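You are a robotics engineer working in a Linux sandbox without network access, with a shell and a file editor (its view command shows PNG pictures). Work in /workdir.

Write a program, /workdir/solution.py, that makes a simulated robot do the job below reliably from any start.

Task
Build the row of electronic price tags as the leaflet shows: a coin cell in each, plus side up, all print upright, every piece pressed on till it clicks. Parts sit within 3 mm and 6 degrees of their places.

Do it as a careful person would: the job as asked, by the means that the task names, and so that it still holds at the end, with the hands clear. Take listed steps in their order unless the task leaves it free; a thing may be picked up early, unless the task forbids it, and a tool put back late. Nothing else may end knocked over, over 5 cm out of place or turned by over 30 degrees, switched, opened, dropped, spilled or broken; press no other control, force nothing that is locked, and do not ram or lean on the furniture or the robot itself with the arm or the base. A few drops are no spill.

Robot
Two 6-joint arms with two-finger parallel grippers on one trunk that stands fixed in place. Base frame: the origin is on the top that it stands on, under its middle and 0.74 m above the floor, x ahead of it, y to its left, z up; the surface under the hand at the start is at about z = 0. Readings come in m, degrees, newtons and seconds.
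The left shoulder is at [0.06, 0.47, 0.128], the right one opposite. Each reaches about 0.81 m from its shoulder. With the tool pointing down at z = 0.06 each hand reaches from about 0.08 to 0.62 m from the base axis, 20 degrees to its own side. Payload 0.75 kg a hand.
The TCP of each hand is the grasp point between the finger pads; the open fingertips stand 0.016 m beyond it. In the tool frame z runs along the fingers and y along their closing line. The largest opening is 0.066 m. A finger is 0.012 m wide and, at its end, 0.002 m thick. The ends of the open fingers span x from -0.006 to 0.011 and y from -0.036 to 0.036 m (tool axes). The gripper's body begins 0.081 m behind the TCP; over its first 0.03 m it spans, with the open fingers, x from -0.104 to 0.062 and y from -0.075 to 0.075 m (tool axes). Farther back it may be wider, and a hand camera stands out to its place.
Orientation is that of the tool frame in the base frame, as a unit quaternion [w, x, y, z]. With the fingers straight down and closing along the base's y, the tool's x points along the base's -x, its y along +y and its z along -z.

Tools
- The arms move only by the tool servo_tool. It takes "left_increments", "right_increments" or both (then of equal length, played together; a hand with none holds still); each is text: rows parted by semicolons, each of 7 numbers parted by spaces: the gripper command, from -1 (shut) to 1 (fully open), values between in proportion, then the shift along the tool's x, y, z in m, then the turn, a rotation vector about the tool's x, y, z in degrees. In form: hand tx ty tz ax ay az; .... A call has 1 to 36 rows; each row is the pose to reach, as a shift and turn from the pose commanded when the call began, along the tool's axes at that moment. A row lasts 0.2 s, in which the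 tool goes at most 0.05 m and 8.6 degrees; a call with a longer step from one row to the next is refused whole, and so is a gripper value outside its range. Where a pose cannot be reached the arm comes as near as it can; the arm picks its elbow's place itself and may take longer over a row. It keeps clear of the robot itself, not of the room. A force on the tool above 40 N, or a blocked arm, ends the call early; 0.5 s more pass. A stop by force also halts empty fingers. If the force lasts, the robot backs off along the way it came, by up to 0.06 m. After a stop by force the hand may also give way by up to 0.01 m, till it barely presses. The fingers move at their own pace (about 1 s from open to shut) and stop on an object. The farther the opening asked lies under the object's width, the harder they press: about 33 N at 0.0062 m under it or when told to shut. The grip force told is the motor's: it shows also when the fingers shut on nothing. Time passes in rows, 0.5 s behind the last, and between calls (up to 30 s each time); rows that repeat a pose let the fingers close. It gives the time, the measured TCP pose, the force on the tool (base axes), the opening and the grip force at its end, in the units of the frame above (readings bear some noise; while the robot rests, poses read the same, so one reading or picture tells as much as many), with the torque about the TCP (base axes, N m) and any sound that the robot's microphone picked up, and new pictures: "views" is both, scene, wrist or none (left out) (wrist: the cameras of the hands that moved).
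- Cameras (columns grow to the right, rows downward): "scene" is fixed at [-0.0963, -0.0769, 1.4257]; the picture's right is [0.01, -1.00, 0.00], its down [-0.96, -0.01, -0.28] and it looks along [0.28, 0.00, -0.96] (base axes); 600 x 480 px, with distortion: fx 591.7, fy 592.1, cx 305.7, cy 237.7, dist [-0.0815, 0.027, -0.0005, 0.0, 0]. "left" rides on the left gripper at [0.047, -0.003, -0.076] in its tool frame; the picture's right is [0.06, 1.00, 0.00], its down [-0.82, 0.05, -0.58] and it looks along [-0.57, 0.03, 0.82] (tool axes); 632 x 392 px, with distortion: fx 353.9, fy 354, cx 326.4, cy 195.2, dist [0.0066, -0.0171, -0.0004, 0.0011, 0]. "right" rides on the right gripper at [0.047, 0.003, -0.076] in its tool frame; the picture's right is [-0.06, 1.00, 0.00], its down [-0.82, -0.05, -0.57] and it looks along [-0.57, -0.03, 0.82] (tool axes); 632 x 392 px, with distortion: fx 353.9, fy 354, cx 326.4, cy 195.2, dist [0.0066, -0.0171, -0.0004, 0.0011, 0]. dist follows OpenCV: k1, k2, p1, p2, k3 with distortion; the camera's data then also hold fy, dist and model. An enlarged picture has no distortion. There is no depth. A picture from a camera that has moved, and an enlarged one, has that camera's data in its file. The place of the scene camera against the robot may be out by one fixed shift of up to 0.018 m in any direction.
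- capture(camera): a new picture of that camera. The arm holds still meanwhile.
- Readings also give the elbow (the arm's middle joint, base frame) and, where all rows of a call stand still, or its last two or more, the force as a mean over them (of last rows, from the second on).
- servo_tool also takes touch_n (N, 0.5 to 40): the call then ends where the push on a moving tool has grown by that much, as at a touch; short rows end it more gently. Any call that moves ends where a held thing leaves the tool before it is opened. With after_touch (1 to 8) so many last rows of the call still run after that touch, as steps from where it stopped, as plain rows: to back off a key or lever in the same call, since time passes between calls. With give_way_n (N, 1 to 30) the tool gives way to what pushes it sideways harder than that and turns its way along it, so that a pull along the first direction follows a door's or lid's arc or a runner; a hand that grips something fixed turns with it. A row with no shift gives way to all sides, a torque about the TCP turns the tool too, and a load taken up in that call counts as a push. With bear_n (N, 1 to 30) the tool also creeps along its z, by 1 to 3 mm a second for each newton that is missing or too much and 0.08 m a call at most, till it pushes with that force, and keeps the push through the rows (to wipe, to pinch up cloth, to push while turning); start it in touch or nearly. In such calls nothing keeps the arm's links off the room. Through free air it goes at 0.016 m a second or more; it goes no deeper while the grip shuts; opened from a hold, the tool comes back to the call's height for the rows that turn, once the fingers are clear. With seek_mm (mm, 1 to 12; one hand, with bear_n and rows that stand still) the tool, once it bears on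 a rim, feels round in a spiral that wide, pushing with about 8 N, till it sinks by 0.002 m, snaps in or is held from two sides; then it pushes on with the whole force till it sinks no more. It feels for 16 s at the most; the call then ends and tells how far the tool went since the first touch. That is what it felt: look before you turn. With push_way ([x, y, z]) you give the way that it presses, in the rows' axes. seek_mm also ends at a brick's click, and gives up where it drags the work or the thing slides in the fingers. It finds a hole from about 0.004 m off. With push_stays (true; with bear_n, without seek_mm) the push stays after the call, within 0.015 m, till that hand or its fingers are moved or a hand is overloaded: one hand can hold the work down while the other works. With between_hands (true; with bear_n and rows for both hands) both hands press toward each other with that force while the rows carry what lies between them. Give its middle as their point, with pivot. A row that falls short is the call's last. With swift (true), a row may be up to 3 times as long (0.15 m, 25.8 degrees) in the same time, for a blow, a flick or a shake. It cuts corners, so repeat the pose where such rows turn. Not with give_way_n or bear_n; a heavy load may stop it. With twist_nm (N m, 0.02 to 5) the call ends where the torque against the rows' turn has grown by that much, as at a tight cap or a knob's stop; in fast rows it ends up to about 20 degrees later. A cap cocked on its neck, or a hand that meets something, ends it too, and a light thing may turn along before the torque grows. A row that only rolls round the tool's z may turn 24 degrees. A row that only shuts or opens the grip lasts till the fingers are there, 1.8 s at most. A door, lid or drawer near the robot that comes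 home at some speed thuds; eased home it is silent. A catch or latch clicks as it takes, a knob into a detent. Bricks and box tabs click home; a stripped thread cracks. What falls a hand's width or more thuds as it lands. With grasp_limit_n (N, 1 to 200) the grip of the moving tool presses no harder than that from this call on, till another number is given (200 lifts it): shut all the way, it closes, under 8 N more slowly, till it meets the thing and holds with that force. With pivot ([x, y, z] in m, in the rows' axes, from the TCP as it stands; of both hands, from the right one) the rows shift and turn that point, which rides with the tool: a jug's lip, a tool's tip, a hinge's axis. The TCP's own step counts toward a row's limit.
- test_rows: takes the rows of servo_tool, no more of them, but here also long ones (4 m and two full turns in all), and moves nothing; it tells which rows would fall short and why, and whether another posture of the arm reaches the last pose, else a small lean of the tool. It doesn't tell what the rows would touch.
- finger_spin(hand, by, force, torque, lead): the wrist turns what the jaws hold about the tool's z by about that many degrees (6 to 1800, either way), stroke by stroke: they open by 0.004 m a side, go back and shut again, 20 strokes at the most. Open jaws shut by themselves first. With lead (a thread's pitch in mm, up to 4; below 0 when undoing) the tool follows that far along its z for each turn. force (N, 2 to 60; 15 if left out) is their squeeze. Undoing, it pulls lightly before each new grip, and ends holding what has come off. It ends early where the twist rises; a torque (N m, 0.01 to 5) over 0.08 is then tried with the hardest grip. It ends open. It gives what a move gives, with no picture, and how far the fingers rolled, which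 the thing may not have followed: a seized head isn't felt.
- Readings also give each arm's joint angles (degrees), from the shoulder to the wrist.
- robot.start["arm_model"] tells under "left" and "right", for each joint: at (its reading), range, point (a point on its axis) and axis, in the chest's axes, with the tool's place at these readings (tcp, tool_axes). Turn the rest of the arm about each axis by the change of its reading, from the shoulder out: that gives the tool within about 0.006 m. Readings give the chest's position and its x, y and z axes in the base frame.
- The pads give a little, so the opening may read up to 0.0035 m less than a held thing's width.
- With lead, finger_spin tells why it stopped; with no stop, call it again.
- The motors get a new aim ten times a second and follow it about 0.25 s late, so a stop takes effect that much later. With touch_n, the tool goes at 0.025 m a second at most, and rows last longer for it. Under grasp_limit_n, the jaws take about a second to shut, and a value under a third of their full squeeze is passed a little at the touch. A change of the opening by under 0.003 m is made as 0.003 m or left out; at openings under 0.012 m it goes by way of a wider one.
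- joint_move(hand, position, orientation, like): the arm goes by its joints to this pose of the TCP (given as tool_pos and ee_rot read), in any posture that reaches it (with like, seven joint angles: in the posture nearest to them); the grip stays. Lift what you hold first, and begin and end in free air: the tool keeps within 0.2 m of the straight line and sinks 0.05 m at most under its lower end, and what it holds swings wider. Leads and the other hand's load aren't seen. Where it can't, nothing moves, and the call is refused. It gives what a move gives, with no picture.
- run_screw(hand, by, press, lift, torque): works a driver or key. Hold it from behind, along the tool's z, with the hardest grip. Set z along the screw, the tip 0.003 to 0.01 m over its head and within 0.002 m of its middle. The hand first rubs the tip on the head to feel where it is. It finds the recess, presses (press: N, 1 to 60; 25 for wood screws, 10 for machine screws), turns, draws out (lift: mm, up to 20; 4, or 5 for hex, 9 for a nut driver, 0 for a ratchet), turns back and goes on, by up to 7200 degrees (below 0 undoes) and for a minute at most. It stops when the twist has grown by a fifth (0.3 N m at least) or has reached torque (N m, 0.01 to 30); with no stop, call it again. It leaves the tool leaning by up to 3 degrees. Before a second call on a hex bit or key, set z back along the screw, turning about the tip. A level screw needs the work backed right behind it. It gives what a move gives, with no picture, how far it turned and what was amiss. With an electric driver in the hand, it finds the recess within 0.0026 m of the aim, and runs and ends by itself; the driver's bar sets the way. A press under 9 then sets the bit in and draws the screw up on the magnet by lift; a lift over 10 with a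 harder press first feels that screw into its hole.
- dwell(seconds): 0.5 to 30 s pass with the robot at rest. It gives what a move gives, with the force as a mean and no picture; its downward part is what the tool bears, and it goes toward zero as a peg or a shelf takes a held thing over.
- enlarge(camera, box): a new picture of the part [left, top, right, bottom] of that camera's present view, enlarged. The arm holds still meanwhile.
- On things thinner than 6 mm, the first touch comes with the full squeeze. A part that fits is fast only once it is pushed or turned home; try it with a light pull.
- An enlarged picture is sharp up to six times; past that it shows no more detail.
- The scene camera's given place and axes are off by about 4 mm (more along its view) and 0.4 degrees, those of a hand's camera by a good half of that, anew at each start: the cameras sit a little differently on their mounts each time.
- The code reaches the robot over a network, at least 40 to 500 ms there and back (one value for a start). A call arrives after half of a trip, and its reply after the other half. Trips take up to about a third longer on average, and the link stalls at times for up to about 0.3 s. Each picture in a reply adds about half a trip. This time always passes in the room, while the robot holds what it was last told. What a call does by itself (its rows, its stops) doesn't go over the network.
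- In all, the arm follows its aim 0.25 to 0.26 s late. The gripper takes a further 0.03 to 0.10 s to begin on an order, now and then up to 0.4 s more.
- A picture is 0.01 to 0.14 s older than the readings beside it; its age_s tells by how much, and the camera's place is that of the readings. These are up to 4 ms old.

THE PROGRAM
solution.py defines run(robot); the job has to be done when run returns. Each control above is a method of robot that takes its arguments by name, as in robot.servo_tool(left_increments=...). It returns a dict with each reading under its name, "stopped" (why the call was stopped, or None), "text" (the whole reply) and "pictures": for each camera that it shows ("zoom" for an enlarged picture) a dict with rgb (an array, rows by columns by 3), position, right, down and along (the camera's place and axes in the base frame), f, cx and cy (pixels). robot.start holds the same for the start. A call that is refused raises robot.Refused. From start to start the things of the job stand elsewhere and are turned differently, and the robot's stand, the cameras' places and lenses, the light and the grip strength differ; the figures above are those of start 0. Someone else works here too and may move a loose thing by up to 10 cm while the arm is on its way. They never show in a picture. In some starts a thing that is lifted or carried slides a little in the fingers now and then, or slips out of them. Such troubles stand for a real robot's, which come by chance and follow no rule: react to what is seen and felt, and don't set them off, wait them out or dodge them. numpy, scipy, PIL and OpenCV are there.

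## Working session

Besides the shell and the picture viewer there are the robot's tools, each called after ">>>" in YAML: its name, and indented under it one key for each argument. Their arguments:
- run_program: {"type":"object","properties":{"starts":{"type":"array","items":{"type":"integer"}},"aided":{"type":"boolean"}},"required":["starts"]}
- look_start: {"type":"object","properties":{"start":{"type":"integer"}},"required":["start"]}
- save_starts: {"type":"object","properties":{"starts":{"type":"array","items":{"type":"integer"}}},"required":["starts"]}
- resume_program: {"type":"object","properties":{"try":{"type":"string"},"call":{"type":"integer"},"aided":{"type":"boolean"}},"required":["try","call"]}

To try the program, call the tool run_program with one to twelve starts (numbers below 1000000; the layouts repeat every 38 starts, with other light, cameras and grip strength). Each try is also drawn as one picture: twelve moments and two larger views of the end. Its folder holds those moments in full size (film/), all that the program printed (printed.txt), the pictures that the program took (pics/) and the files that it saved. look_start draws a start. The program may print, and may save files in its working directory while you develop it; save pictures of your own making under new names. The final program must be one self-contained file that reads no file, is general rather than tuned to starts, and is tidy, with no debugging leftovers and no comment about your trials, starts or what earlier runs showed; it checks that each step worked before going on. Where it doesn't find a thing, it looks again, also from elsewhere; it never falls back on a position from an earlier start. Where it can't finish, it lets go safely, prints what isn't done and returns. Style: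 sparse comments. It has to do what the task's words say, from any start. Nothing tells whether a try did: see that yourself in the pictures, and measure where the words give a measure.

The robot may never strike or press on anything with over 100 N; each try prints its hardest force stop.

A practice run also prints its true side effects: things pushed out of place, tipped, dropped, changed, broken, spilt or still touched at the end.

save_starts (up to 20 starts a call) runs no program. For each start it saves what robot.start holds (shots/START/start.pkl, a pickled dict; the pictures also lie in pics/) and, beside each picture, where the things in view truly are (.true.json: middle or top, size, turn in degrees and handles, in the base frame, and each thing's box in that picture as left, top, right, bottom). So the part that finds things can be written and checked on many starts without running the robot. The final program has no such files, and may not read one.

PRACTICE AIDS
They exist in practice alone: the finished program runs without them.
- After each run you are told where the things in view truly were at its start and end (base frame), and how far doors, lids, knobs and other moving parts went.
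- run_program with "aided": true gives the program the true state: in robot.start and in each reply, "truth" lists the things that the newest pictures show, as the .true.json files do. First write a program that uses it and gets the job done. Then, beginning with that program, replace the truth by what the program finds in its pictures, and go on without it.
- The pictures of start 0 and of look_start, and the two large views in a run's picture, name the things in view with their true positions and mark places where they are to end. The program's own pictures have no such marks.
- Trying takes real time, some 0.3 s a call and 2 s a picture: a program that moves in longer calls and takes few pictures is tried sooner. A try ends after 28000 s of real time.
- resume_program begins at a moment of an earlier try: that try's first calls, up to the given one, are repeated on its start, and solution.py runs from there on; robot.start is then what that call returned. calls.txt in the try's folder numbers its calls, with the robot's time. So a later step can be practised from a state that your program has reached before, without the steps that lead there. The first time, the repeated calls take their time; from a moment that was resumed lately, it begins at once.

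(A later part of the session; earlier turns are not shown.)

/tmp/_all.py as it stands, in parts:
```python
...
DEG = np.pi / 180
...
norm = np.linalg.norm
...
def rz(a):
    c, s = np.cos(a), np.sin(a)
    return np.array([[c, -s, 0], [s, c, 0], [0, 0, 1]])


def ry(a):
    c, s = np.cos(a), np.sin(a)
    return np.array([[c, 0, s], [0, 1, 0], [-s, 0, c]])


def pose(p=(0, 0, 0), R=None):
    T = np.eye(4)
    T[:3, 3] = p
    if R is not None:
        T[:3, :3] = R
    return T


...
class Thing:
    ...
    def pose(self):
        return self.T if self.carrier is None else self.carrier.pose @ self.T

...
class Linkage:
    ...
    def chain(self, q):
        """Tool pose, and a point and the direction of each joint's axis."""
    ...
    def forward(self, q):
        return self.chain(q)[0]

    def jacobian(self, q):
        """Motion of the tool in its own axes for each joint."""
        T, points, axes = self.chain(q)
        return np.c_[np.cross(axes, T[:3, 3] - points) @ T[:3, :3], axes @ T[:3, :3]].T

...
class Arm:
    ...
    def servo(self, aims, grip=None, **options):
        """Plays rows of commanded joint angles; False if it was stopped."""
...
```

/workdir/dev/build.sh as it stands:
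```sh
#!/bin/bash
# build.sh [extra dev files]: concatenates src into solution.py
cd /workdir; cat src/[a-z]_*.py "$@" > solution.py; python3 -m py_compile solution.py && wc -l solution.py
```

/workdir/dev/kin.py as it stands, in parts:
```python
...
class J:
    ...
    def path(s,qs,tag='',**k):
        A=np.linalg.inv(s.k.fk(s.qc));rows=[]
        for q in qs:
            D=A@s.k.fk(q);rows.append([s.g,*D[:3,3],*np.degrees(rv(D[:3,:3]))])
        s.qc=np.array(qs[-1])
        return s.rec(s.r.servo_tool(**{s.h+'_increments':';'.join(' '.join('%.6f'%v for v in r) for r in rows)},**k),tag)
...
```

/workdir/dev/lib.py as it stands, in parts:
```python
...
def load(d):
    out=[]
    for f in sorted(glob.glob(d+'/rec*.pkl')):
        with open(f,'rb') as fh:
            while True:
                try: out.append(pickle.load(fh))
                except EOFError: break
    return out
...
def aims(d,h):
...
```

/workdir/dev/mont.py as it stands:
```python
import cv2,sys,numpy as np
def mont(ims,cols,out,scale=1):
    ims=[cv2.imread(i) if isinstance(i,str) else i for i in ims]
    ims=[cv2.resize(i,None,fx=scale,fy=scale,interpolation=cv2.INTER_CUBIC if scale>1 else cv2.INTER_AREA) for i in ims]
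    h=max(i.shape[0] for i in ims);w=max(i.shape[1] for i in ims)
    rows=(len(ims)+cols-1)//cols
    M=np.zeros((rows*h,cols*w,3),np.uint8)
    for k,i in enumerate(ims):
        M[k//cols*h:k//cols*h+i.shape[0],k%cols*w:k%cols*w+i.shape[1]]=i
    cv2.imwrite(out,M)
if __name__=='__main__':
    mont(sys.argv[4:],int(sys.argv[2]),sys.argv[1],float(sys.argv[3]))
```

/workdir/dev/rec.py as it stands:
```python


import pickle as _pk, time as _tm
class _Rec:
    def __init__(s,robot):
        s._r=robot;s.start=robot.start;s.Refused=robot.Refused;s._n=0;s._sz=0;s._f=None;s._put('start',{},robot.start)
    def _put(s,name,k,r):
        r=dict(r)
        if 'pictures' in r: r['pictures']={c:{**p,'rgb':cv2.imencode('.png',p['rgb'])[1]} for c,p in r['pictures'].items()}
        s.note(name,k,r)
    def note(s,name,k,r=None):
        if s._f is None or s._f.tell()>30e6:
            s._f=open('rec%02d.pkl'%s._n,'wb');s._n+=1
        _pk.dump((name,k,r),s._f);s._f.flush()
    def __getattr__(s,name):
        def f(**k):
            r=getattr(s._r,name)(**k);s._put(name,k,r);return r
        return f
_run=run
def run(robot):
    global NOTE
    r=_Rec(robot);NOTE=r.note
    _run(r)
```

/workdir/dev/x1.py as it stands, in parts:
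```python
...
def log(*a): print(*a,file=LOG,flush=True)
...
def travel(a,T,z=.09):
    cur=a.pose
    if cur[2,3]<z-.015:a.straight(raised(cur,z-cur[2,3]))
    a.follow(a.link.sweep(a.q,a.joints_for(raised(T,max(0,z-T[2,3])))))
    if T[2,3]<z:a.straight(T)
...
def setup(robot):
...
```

View /workdir/runs/010_start0/film.png

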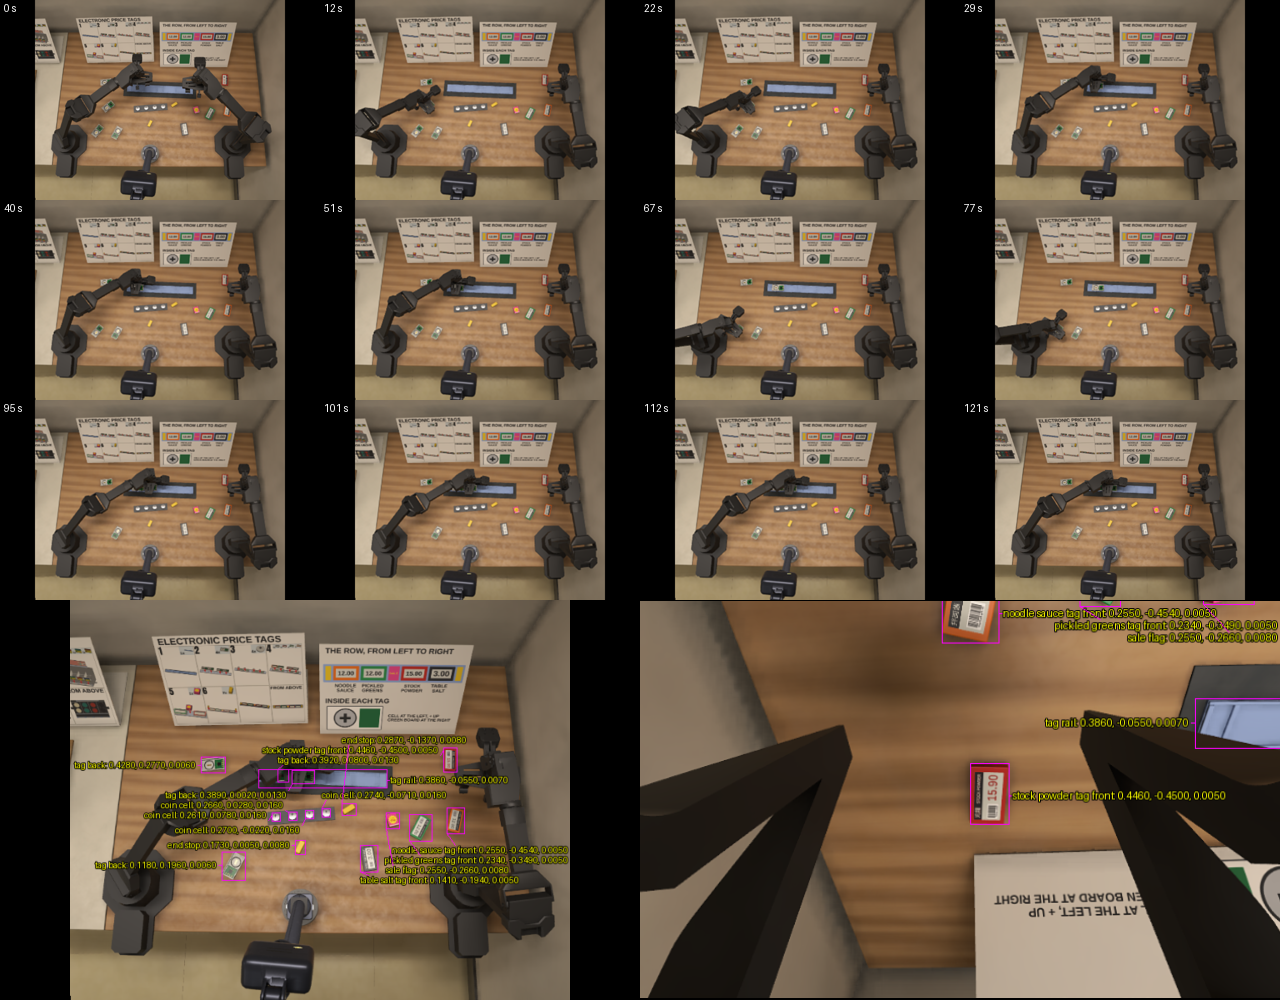

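```bash
cd /workdir; cat > dev/x2.py <<'E'
def run(robot):
    B,arms,things=setup(robot);a=arms['left'];R=np.random.default_rng(1)
    f=lambda x:' '.join('%6.2f'%v for v in x/DEG)
    for P in([.36,.08,.07],[.25,.25,.07]):
        travel(a,pose(P,rz(np.pi/2)@ry(np.pi)))
        c=a.aim.copy();q=c.copy()
        log('stairs')
        for s in [1]*8+[-1]*16+[1]*8:
            q=q+s*DEG*np.array([.1,.2,.15,.1,.1,.1]);a.servo([q]);log('S',f(q-c),'|',f(a.q-c))
        W=np.array([.3,.75,.45,.2,.3,.3])*DEG
        for name,amps in(('d1',[(-1)**k*(2.2-.15*k) for k in range(12)]),('d2',np.repeat([(-1)**k*(1.8-.2*k) for k in range(7)],2)),('d3',[(-1)**k*(3-.4*k) for k in range(7)]),('up',[-2,-2,-1,0,1,1]),('hold',[0]*6)):
            E=[]
            for i in range(10):
                q=c+R.uniform(-.5,.5,6)*DEG
                a.servo([q+W*x for x in amps]+[q]);E.append(a.q-q)
            log(name,'mean',f(np.mean(E,0)),'sd',f(np.std(E,0)))
E
dev/build.sh dev/x1.py dev/x2.py dev/rec.py
```

```text
734 solution.py
```

>>> run_program:
  starts: [0]
  aided: true

```text
start 0: the program crashed; ended at 107 s after 60 calls; force stops 0; side effects: none; picture: runs/011_start0/film.png
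truly, at the start (base frame, m): tag rail middle [0.383, -0.052, 0.007], turned -92.0 degrees; coin cell middle [0.261, 0.078, 0.016], turned -85.0 degrees; coin cell middle [0.266, 0.028, 0.016], turned -85.0 degrees; coin cell middle [0.27, -0.022, 0.016], turned -85.0 degrees; coin cell middle [0.274, -0.071, 0.016], turned -85.0 degrees; end stop middle [0.173, 0.005, 0.008], turned -115.0 degrees; tag back middle [0.428, 0.277, 0.006], turned -83.0 degrees; noodle sauce tag front middle [0.255, -0.454, 0.005], turned 165.0 degrees; tag back middle [0.118, 0.196, 0.006], turned 153.0 degrees; pickled greens tag front middle [0.234, -0.349, 0.005], turned 151.0 degrees; sale flag middle [0.255, -0.266, 0.008], turned 105.0 degrees; tag back middle [0.274, 0.255, 0.006], turned -49.0 degrees; stock powder tag front middle [0.446, -0.45, 0.005], turned 175.0 degrees; tag back middle [0.128, 0.31, 0.006], turned -36.0 degrees; table salt tag front middle [0.141, -0.194, 0.005], turned 8.0 degrees; end stop middle [0.287, -0.137, 0.008], turned 32.0 degrees
truly, at the end (base frame, m): tag rail middle [0.383, -0.052, 0.007], turned -92.0 degrees; coin cell middle [0.261, 0.078, 0.016], turned -85.0 degrees; coin cell middle [0.266, 0.028, 0.016], turned -85.0 degrees; coin cell middle [0.27, -0.022, 0.016], turned -85.0 degrees; coin cell middle [0.274, -0.071, 0.016], turned -85.0 degrees; end stop middle [0.173, 0.005, 0.008], turned -115.0 degrees; tag back middle [0.428, 0.277, 0.006], turned -83.0 degrees; noodle sauce tag front middle [0.255, -0.454, 0.005], turned 165.0 degrees; tag back middle [0.118, 0.196, 0.006], turned 153.0 degrees; pickled greens tag front middle [0.234, -0.349, 0.005], turned 151.0 degrees; sale flag middle [0.255, -0.266, 0.008],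 turned 105.0 degrees; tag back middle [0.274, 0.255, 0.006], turned -49.0 degrees; stock powder tag front middle [0.446, -0.45, 0.005], turned 175.0 degrees; tag back middle [0.128, 0.31, 0.006], turned -36.0 degrees; table salt tag front middle [0.141, -0.194, 0.005], turned 8.0 degrees; end stop middle [0.287, -0.137, 0.008], turned 32.0 degrees
Traceback (most recent call last):
  File "solution.py", line 734, in run
    _run(r)
    ~~~~^^^
  File "solution.py", line 710, in run
    a.servo([q+W*x for x in amps]+[q]);E.append(a.q-q)
    ~~~~~~~^^^^^^^^^^^^^^^^^^^^^^^^^^^
  File "solution.py", line 573, in servo
    self.note(self.robot.servo_tool(**{self.hand + "_increments": text}, **options))
              ~~~~~~~~~~~~~~~~~~~~~^^^^^^^^^^^^^^^^^^^^^^^^^^^^^^^^^^^^^^^^^^^^^^^^
  File "solution.py", line 728, in f
    r=getattr(s._r,name)(**k);s._put(name,k,r);return r
Refused: row 2 steps farther than a row can; nothing moved
```

```bash
cd /workdir; cat runs/011_start0/log.txt
```

```text
stairs
S   0.10   0.20   0.15   0.10   0.10   0.10 |  -0.14   1.01   0.45  -0.03   0.13   0.21
S   0.20   0.40   0.30   0.20   0.20   0.20 |   0.01   1.07   0.53   0.11  -0.11   0.16
S   0.30   0.60   0.45   0.30   0.30   0.30 |   0.08   1.01   0.78   0.33  -0.16   0.32
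S   0.40   0.80   0.60   0.40   0.40   0.40 |   0.11   1.31   0.71   0.36   0.31   0.34
S   0.50   1.00   0.75   0.50   0.50   0.50 |   0.27   1.52   0.99   0.31   0.27   0.36
S   0.60   1.20   0.90   0.60   0.60   0.60 |   0.28   1.60   1.05   0.63   0.40   0.43
S   0.70   1.40   1.05   0.70   0.70   0.70 |   0.51   1.70   1.30   0.59   0.49   0.68
S   0.80   1.60   1.20   0.80   0.80   0.80 |   0.59   1.88   1.58   0.66   0.51   0.81
S   0.70   1.40   1.05   0.70   0.70   0.70 |   0.60   1.87   1.64   0.64   0.57   0.74
S   0.60   1.20   0.90   0.60   0.60   0.60 |   0.58   1.90   1.61   0.76   0.58   0.68
S   0.50   1.00   0.75   0.50   0.50   0.50 |   0.62   1.84   1.70   0.55   0.30   0.70
S   0.40   0.80   0.60   0.40   0.40   0.40 |   0.59   1.89   1.59   0.53   0.47   0.68
S   0.30   0.60   0.45   0.30   0.30   0.30 |   0.50   1.88   1.37   0.45   0.34   0.70
S   0.20   0.40   0.30   0.20   0.20   0.20 |   0.35   1.85   1.39   0.39  -0.11   0.41
S   0.10   0.20   0.15   0.10   0.10   0.10 |   0.35   1.87   1.33   0.26  -0.09   0.28
S   0.00   0.00   0.00   0.00   0.00   0.00 |   0.39   1.87   0.82  -0.06   0.15   0.42
S  -0.10  -0.20  -0.15  -0.10  -0.10  -0.10 |   0.10   1.73   0.77  -0.01  -0.10   0.12
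S  -0.20  -0.40  -0.30  -0.20  -0.20  -0.20 |  -0.01   1.54   0.64  -0.07  -0.25  -0.13
S  -0.30  -0.60  -0.45  -0.30  -0.30  -0.30 |  -0.02   1.60   0.02  -0.16   0.07  -0.12
S  -0.40  -0.80  -0.60  -0.40  -0.40  -0.40 |  -0.04   1.31  -0.09  -0.28  -0.47  -0.10
S  -0.50  -1.00  -0.75  -0.50  -0.50  -0.50 |  -0.26   1.19  -0.16  -0.39  -0.29  -0.28
S  -0.60  -1.20  -0.90  -0.60  -0.60  -0.60 |  -0.44   0.90  -0.10  -0.34  -0.40  -0.56
S  -0.70  -1.40  -1.05  -0.70  -0.70  -0.70 |  -0.45   0.68  -0.36  -0.50  -0.53  -0.45
S  -0.80  -1.60  -1.20  -0.80  -0.80  -0.80 |  -0.52   0.26  -0.74  -0.59  -0.78  -0.49
S  -0.70  -1.40  -1.05  -0.70  -0.70  -0.70 |  -0.48   0.14  -0.59  -0.72  -0.72  -0.57
S  -0.60  -1.20  -0.90  -0.60  -0.60  -0.60 |  -0.50   0.15  -0.60  -0.71  -0.82  -0.43
S  -0.50  -1.00  -0.75  -0.50  -0.50  -0.50 |  -0.50   0.20  -0.44  -0.62  -0.78  -0.46
S  -0.40  -0.80  -0.60  -0.40  -0.40  -0.40 |  -0.48   0.04  -0.14  -0.69  -0.47  -0.26
S  -0.30  -0.60  -0.45  -0.30  -0.30  -0.30 |  -0.49   0.14  -0.28  -0.20  -0.49  -0.33
S  -0.20  -0.40  -0.30  -0.20  -0.20  -0.20 |  -0.38   0.17  -0.19  -0.37  -0.28  -0.25
S  -0.10  -0.20  -0.15  -0.10  -0.10  -0.10 |  -0.40   0.27  -0.09   0.07  -0.19  -0.23
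S   0.00   0.00   0.00   0.00   0.00   0.00 |  -0.29   0.57   0.01  -0.01  -0.03   0.06
d1 mean   0.06   1.29   0.59  -0.05  -0.23  -0.04 sd   0.08   0.09   0.16   0.06   0.13   0.16
d2 mean   0.00   1.15   0.70   0.05   0.01   0.00 sd   0.07   0.12   0.26   0.11   0.21   0.09
```

```bash
cd /workdir; cat > dev/t7.py <<'E'
from lib import *
for d,h in (('runs/011_start0','left'),('runs/009_start2','left'),('runs/009_start2','right'),('runs/009_start13','right'),('runs/009_start31','left')):
    k=Linkage(load(d)[0][2],h);X=[];Y=[];Q=[]
    for m in list(aims(d,h))[1:]:
        T=k.forward(m['q']);R=T[:3,:3];w=np.r_[R.T@m['r'][h+'_force'],R.T@m['r'][h+'_wrist_torque']]
        tau=k.jacobian(m['q']).T@w;X.append(m['q']-m['a']);Y.append(tau);_,p,ax=k.chain(m['q']);Q.append([norm((p[3]-p[0])[:2]),norm((p[3]-p[2])[:2])])
    X,Y,Q=map(np.array,(X,Y,Q));print(d,h,len(X))
    for j in range(6):
        A=np.c_[X[:,j],np.ones(len(X))];c=np.linalg.lstsq(A,Y[:,j],rcond=None)[0]
        print('  K %.1f Nm/rad  zero at %.2f deg  res %.3f  sd tau %.2f'%(c[0],-c[1]/c[0]/DEG,np.std(A@c-Y[:,j]),Y[:,j].std()))
E
python3 dev/t7.py; python3 - <<'E'
import sys;sys.path.insert(0,'/workdir/dev')
from lib import *
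L=load('/workdir/runs/010_start0')
print([t for t in L[-1][2]['truth']])
E
```

```text
runs/011_start0 left 55
  K 24.5 Nm/rad  zero at -0.01 deg  res 0.288  sd tau 0.30
  K 91.3 Nm/rad  zero at 0.95 deg  res 0.717  sd tau 1.12
  K 141.4 Nm/rad  zero at 0.56 deg  res 1.055  sd tau 1.34
  K 28.7 Nm/rad  zero at -0.03 deg  res 0.118  sd tau 0.13
  K 38.2 Nm/rad  zero at 0.04 deg  res 0.801  sd tau 0.81
  K 12.7 Nm/rad  zero at 0.02 deg  res 0.041  sd tau 0.05
runs/009_start2 left 14
  K 17.5 Nm/rad  zero at -0.07 deg  res 0.146  sd tau 0.16
  K -14.1 Nm/rad  zero at 1.51 deg  res 0.958  sd tau 0.99
  K 32.6 Nm/rad  zero at 1.30 deg  res 2.271  sd tau 2.52
  K -17.7 Nm/rad  zero at 0.11 deg  res 0.110  sd tau 0.12
  K -42.4 Nm/rad  zero at -0.15 deg  res 1.604  sd tau 1.76
  K 9.8 Nm/rad  zero at -0.11 deg  res 0.044  sd tau 0.07
runs/009_start2 right 13
  K 32.3 Nm/rad  zero at 0.05 deg  res 0.133  sd tau 0.24
  K 18.4 Nm/rad  zero at 0.05 deg  res 0.691  sd tau 0.71
  K 204.1 Nm/rad  zero at 0.62 deg  res 1.060  sd tau 1.95
  K 23.0 Nm/rad  zero at 0.18 deg  res 0.149  sd tau 0.17
  K 22.4 Nm/rad  zero at 0.21 deg  res 1.222  sd tau 1.23
  K 14.4 Nm/rad  zero at 0.08 deg  res 0.047  sd tau 0.09
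runs/009_start13 right 13
  K 26.5 Nm/rad  zero at 0.01 deg  res 0.162  sd tau 0.25
  K 24.0 Nm/rad  zero at 0.06 deg  res 0.798  sd tau 0.82
  K 145.2 Nm/rad  zero at 0.62 deg  res 1.729  sd tau 2.15
  K -18.0 Nm/rad  zero at -0.20 deg  res 0.168  sd tau 0.18
  K 69.6 Nm/rad  zero at -0.09 deg  res 1.253  sd tau 1.27
  K 9.3 Nm/rad  zero at 0.08 deg  res 0.041  sd tau 0.06
runs/009_start31 left 14
  K 38.5 Nm/rad  zero at -0.01 deg  res 0.302  sd tau 0.36
  K -36.0 Nm/rad  zero at 1.17 deg  res 0.782  sd tau 0.81
  K 230.2 Nm/rad  zero at 0.50 deg  res 0.616  sd tau 2.44
  K 15.5 Nm/rad  zero at 0.06 deg  res 0.191  sd tau 0.19
  K -140.9 Nm/rad  zero at 0.15 deg  res 1.704  sd tau 1.79
  K 13.7 Nm/rad  zero at -0.13 deg  res 0.039  sd tau 0.08
[{'name': 'tag rail', 'centre': [0.386, -0.055, 0.007], 'size': [0.398, 0.045, 0.007], 'yaw': -93.0, 'tilt': 0, 'foot_top_z': [0.003, 0.01]}, {'name': 'coin cell', 'centre': [0.261, 0.078, 0.016], 'size': [0.024, 0.024, 0.005], 'yaw': -85.0, 'tilt': 0, 'foot_top_z': [0.013, 0.018]}, {'name': 'coin cell', 'centre': [0.266, 0.028, 0.016], 'size': [0.024, 0.024, 0.005], 'yaw': -85.0, 'tilt': 0, 'foot_top_z': [0.013, 0.018]}, {'name': 'coin cell', 'centre': [0.27, -0.022, 0.016], 'size': [0.024, 0.024, 0.005], 'yaw': -85.0, 'tilt': 0, 'foot_top_z': [0.013, 0.018]}, {'name': 'coin cell', 'centre': [0.274, -0.071, 0.016], 'size': [0.024, 0.024, 0.005], 'yaw': -85.0, 'tilt': 0, 'foot_top_z': [0.013, 0.018]}, {'name': 'end stop', 'centre': [0.173, 0.005, 0.008], 'size': [0.016, 0.038, 0.016], 'yaw': -115.0, 'tilt': 0, 'foot_top_z': [0.0, 0.016]}, {'name': 'tag back', 'centre': [0.428, 0.277, 0.006], 'size': [0.072, 0.038, 0.011], 'yaw': -83.0, 'tilt': 0, 'foot_top_z': [0.0, 0.011]}, {'name': 'noodle sauce tag front', 'centre': [0.255, -0.454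, 0.005], 'size': [0.072, 0.038, 0.009], 'yaw': 165.0, 'tilt': 0, 'foot_top_z': [0.0, 0.009]}, {'name': 'tag back', 'centre': [0.118, 0.196, 0.006], 'size': [0.072, 0.038, 0.011], 'yaw': 153.0, 'tilt': 0, 'foot_top_z': [0.0, 0.011]}, {'name': 'pickled greens tag front', 'centre': [0.234, -0.349, 0.005], 'size': [0.072, 0.038, 0.009], 'yaw': 151.0, 'tilt': 0, 'foot_top_z': [0.0, 0.009]}, {'name': 'sale flag', 'centre': [0.255, -0.266, 0.008], 'size': [0.03, 0.038, 0.016], 'yaw': 105.0, 'tilt': 0, 'foot_top_z': [0.0, 0.016]}, {'name': 'tag back', 'centre': [0.392, 0.08, 0.013], 'size': [0.072, 0.038, 0.011], 'yaw': -93.0, 'tilt': 0, 'foot_top_z': [0.007, 0.018]}, {'name': 'stock powder tag front', 'centre': [0.446, -0.45, 0.005], 'size': [0.072, 0.038, 0.009], 'yaw': 175.0, 'tilt': 0, 'foot_top_z': [0.0, 0.009]}, {'name': 'tag back', 'centre': [0.389, 0.002, 0.013], 'size': [0.072, 0.038, 0.011], 'yaw': -93.0, 'tilt': 0, 'foot_top_z': [0.007, 0.018]}, {'name': 'table salt tag front', 'centre': [0.141, -0.194, 0.005], 'size': [0.072, 0.038, 0.009], 'yaw': 8.0, 'tilt': 0, 'foot_top_z': [0.0, 0.009]}, {'name': 'end stop', 'centre': [0.287, -0.137, 0.008], 'size': [0.016, 0.038, 0.016], 'yaw': 32.0, 'tilt': 0, 'foot_top_z': [0.0, 0.016]}]
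```

```bash
cd /workdir; python3 - <<'E'
import sys;sys.path.insert(0,'dev')
from lib import *
f=lambda x:' '.join('%6.2f'%v for v in x/DEG)
for i,m in enumerate(aims('runs/010_start0','left')):
    if 37<i<50:
        r=m['r'];k=Linkage(load('runs/010_start0')[0][2],'left')
        print('%2d'%len(m['rows']),{a:b for a,b in m['kw'].items() if 'incr' not in a},'lag',f(m['q']-m['a']),'pos',r['left_tool_pos'],'aim',k.forward(m['a'])[:3,3].round(4)*1000,'F',r['left_force'],r.get('left_mean force'),r['time_s'])
    if i==42:print(r['text'],r.keys())
E
```

```text
 3 {} lag  -0.27   0.19  -0.20  -0.10   0.77   0.37 pos [0.3886, 0.0852, 0.0257] aim [392.   85.5  26.4] F [-3.4, 4.5, 7.1] None 47.9
 5 {'bear_n': 5} lag  -0.24   0.25  -0.32  -0.10   0.84   0.39 pos [0.389, 0.0851, 0.0258] aim [392.   85.5  26.4] F [-3.0, 2.4, 7.4] [-1.75, 1.34, 8.62] 49.6
 5 {'bear_n': 10} lag  -0.23   0.19  -0.17  -0.08   0.52   0.24 pos [0.3894, 0.0849, 0.0256] aim [392.   85.5  26.4] F [0.8, -0.7, 13.2] [-0.18, -0.12, 11.47] 51.4
 5 {'bear_n': 20} lag  -0.24   0.17   0.12  -0.07   0.02   0.23 pos [0.3895, 0.0847, 0.0243] aim [392.   85.5  26.4] F [-2.6, 2.3, 22.3] [-2.54, 2.48, 19.47] 53.2
 5 {'bear_n': 30} lag  -0.23  -0.06   0.52  -0.03  -0.84   0.22 pos [0.3905, 0.0839, 0.0244] aim [392.   85.5  26.4] F [-4.1, 4.7, 32.6] [-4.54, 5.06, 29.41] 55.0
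time_s: 55.0
left_tool_pos: [0.3905, 0.0839, 0.0244]
left_ee_rot: [0.004, 0.724, 0.69, 0.001]
left_force: [-4.1, 4.7, 32.6]
left_mean force: [-4.54, 5.06, 29.41]
left_wrist_torque: [0.78, 0.95, -0.2]
left_finger_gap: 0.0369
left_grasp_force: 33.6
left_joint angles: [49.5, 36.7, 0.0, 74.5, -0.1, 68.4, -43.3]
left_elbow: [0.2078, 0.2971, 0.3332]
right_tool_pos: [0.2799, -0.4499, 0.2459]
right_ee_rot: [-0.008, 0.0, 1.0, -0.002]
right_force: [0.7, -0.1, 0.1]
right_mean force: [0.83, 0.23, -0.1]
right_wrist_torque: [-0.02, 0.04, -0.01]
right_finger_gap: 0.066
right_grasp_force: 0.1
right_joint angles: [5.4, -25.5, 0.0, 111.5, -0.1, 95.0, 5.3]
right_elbow: [-0.0151, -0.477, 0.424]
left joints allow a turn about the tool's z of: [130.0, -210.0]
chest position: [0.0, -0.0001, 0.1281]
chest axes: [[1.0, 0.0, 0.0004], [0.0, 1.0, 0.0001], [-0.0004, -0.0001, 1.0]] dict_keys(['stopped', 'text', 'time_s', 'left_tool_pos', 'left_ee_rot', 'left_force', 'left_mean force', 'left_wrist_torque', 'left_finger_gap', 'left_grasp_force', 'left_joint angles', 'left_elbow', 'right_tool_pos', 'right_ee_rot', 'right_force', 'right_mean force', 'right_wrist_torque', 'right_finger_gap', 'right_grasp_force', 'right_joint angles', 'right_elbow', "left joints allow a turn about the tool's z of", 'chest position', 'chest axes', 'truth', 'pictures'])
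 1 {} lag  -0.22   0.00   0.29   0.09  -0.55   0.35 pos [0.3909, 0.0841, 0.025] aim [392.   85.5  26.4] F [-1.9, 2.7, -0.4] [-2.48, 2.88, -0.09] 57.2
 3 {} lag  -0.19   3.65   2.82   0.03  -3.33  -0.04 pos [0.3918, 0.0839, 0.0412] aim [397.1  80.3  88. ] F [0.7, -0.4, -4.3] None 58.3
 3 {} lag  -0.26   3.01   3.99   0.15  -4.08   0.10 pos [0.3904, 0.0855, 0.088] aim [394.1  84.  135.4] F [-0.3, -0.4, -5.2] None 59.7
31 {} lag   0.45   3.17   3.32   0.03  -5.90   0.53 pos [0.1285, 0.306, 0.089] aim [126.8 306.3 114.6] F [2.8, -4.4, 1.4] None 66.5
 1 {} lag   0.40   2.59   3.23   0.14  -5.68   0.28 pos [0.1286, 0.3046, 0.0783] aim [127.3 303.6 101.5] F [1.6, 0.0, 3.6] None 67.5
 2 {} lag   0.15   3.90   2.64   0.23  -6.46  -0.58 pos [0.1271, 0.307, 0.0381] aim [126.3 306.5  61.2] F [1.0, 0.0, 3.3] None 68.7
 1 {} lag  -0.22   4.87   2.75   0.30  -6.84  -0.28 pos [0.1265, 0.3099, 0.0365] aim [126.7 309.   62.7] F [0.4, -6.4, -1.2] None 69.7
```

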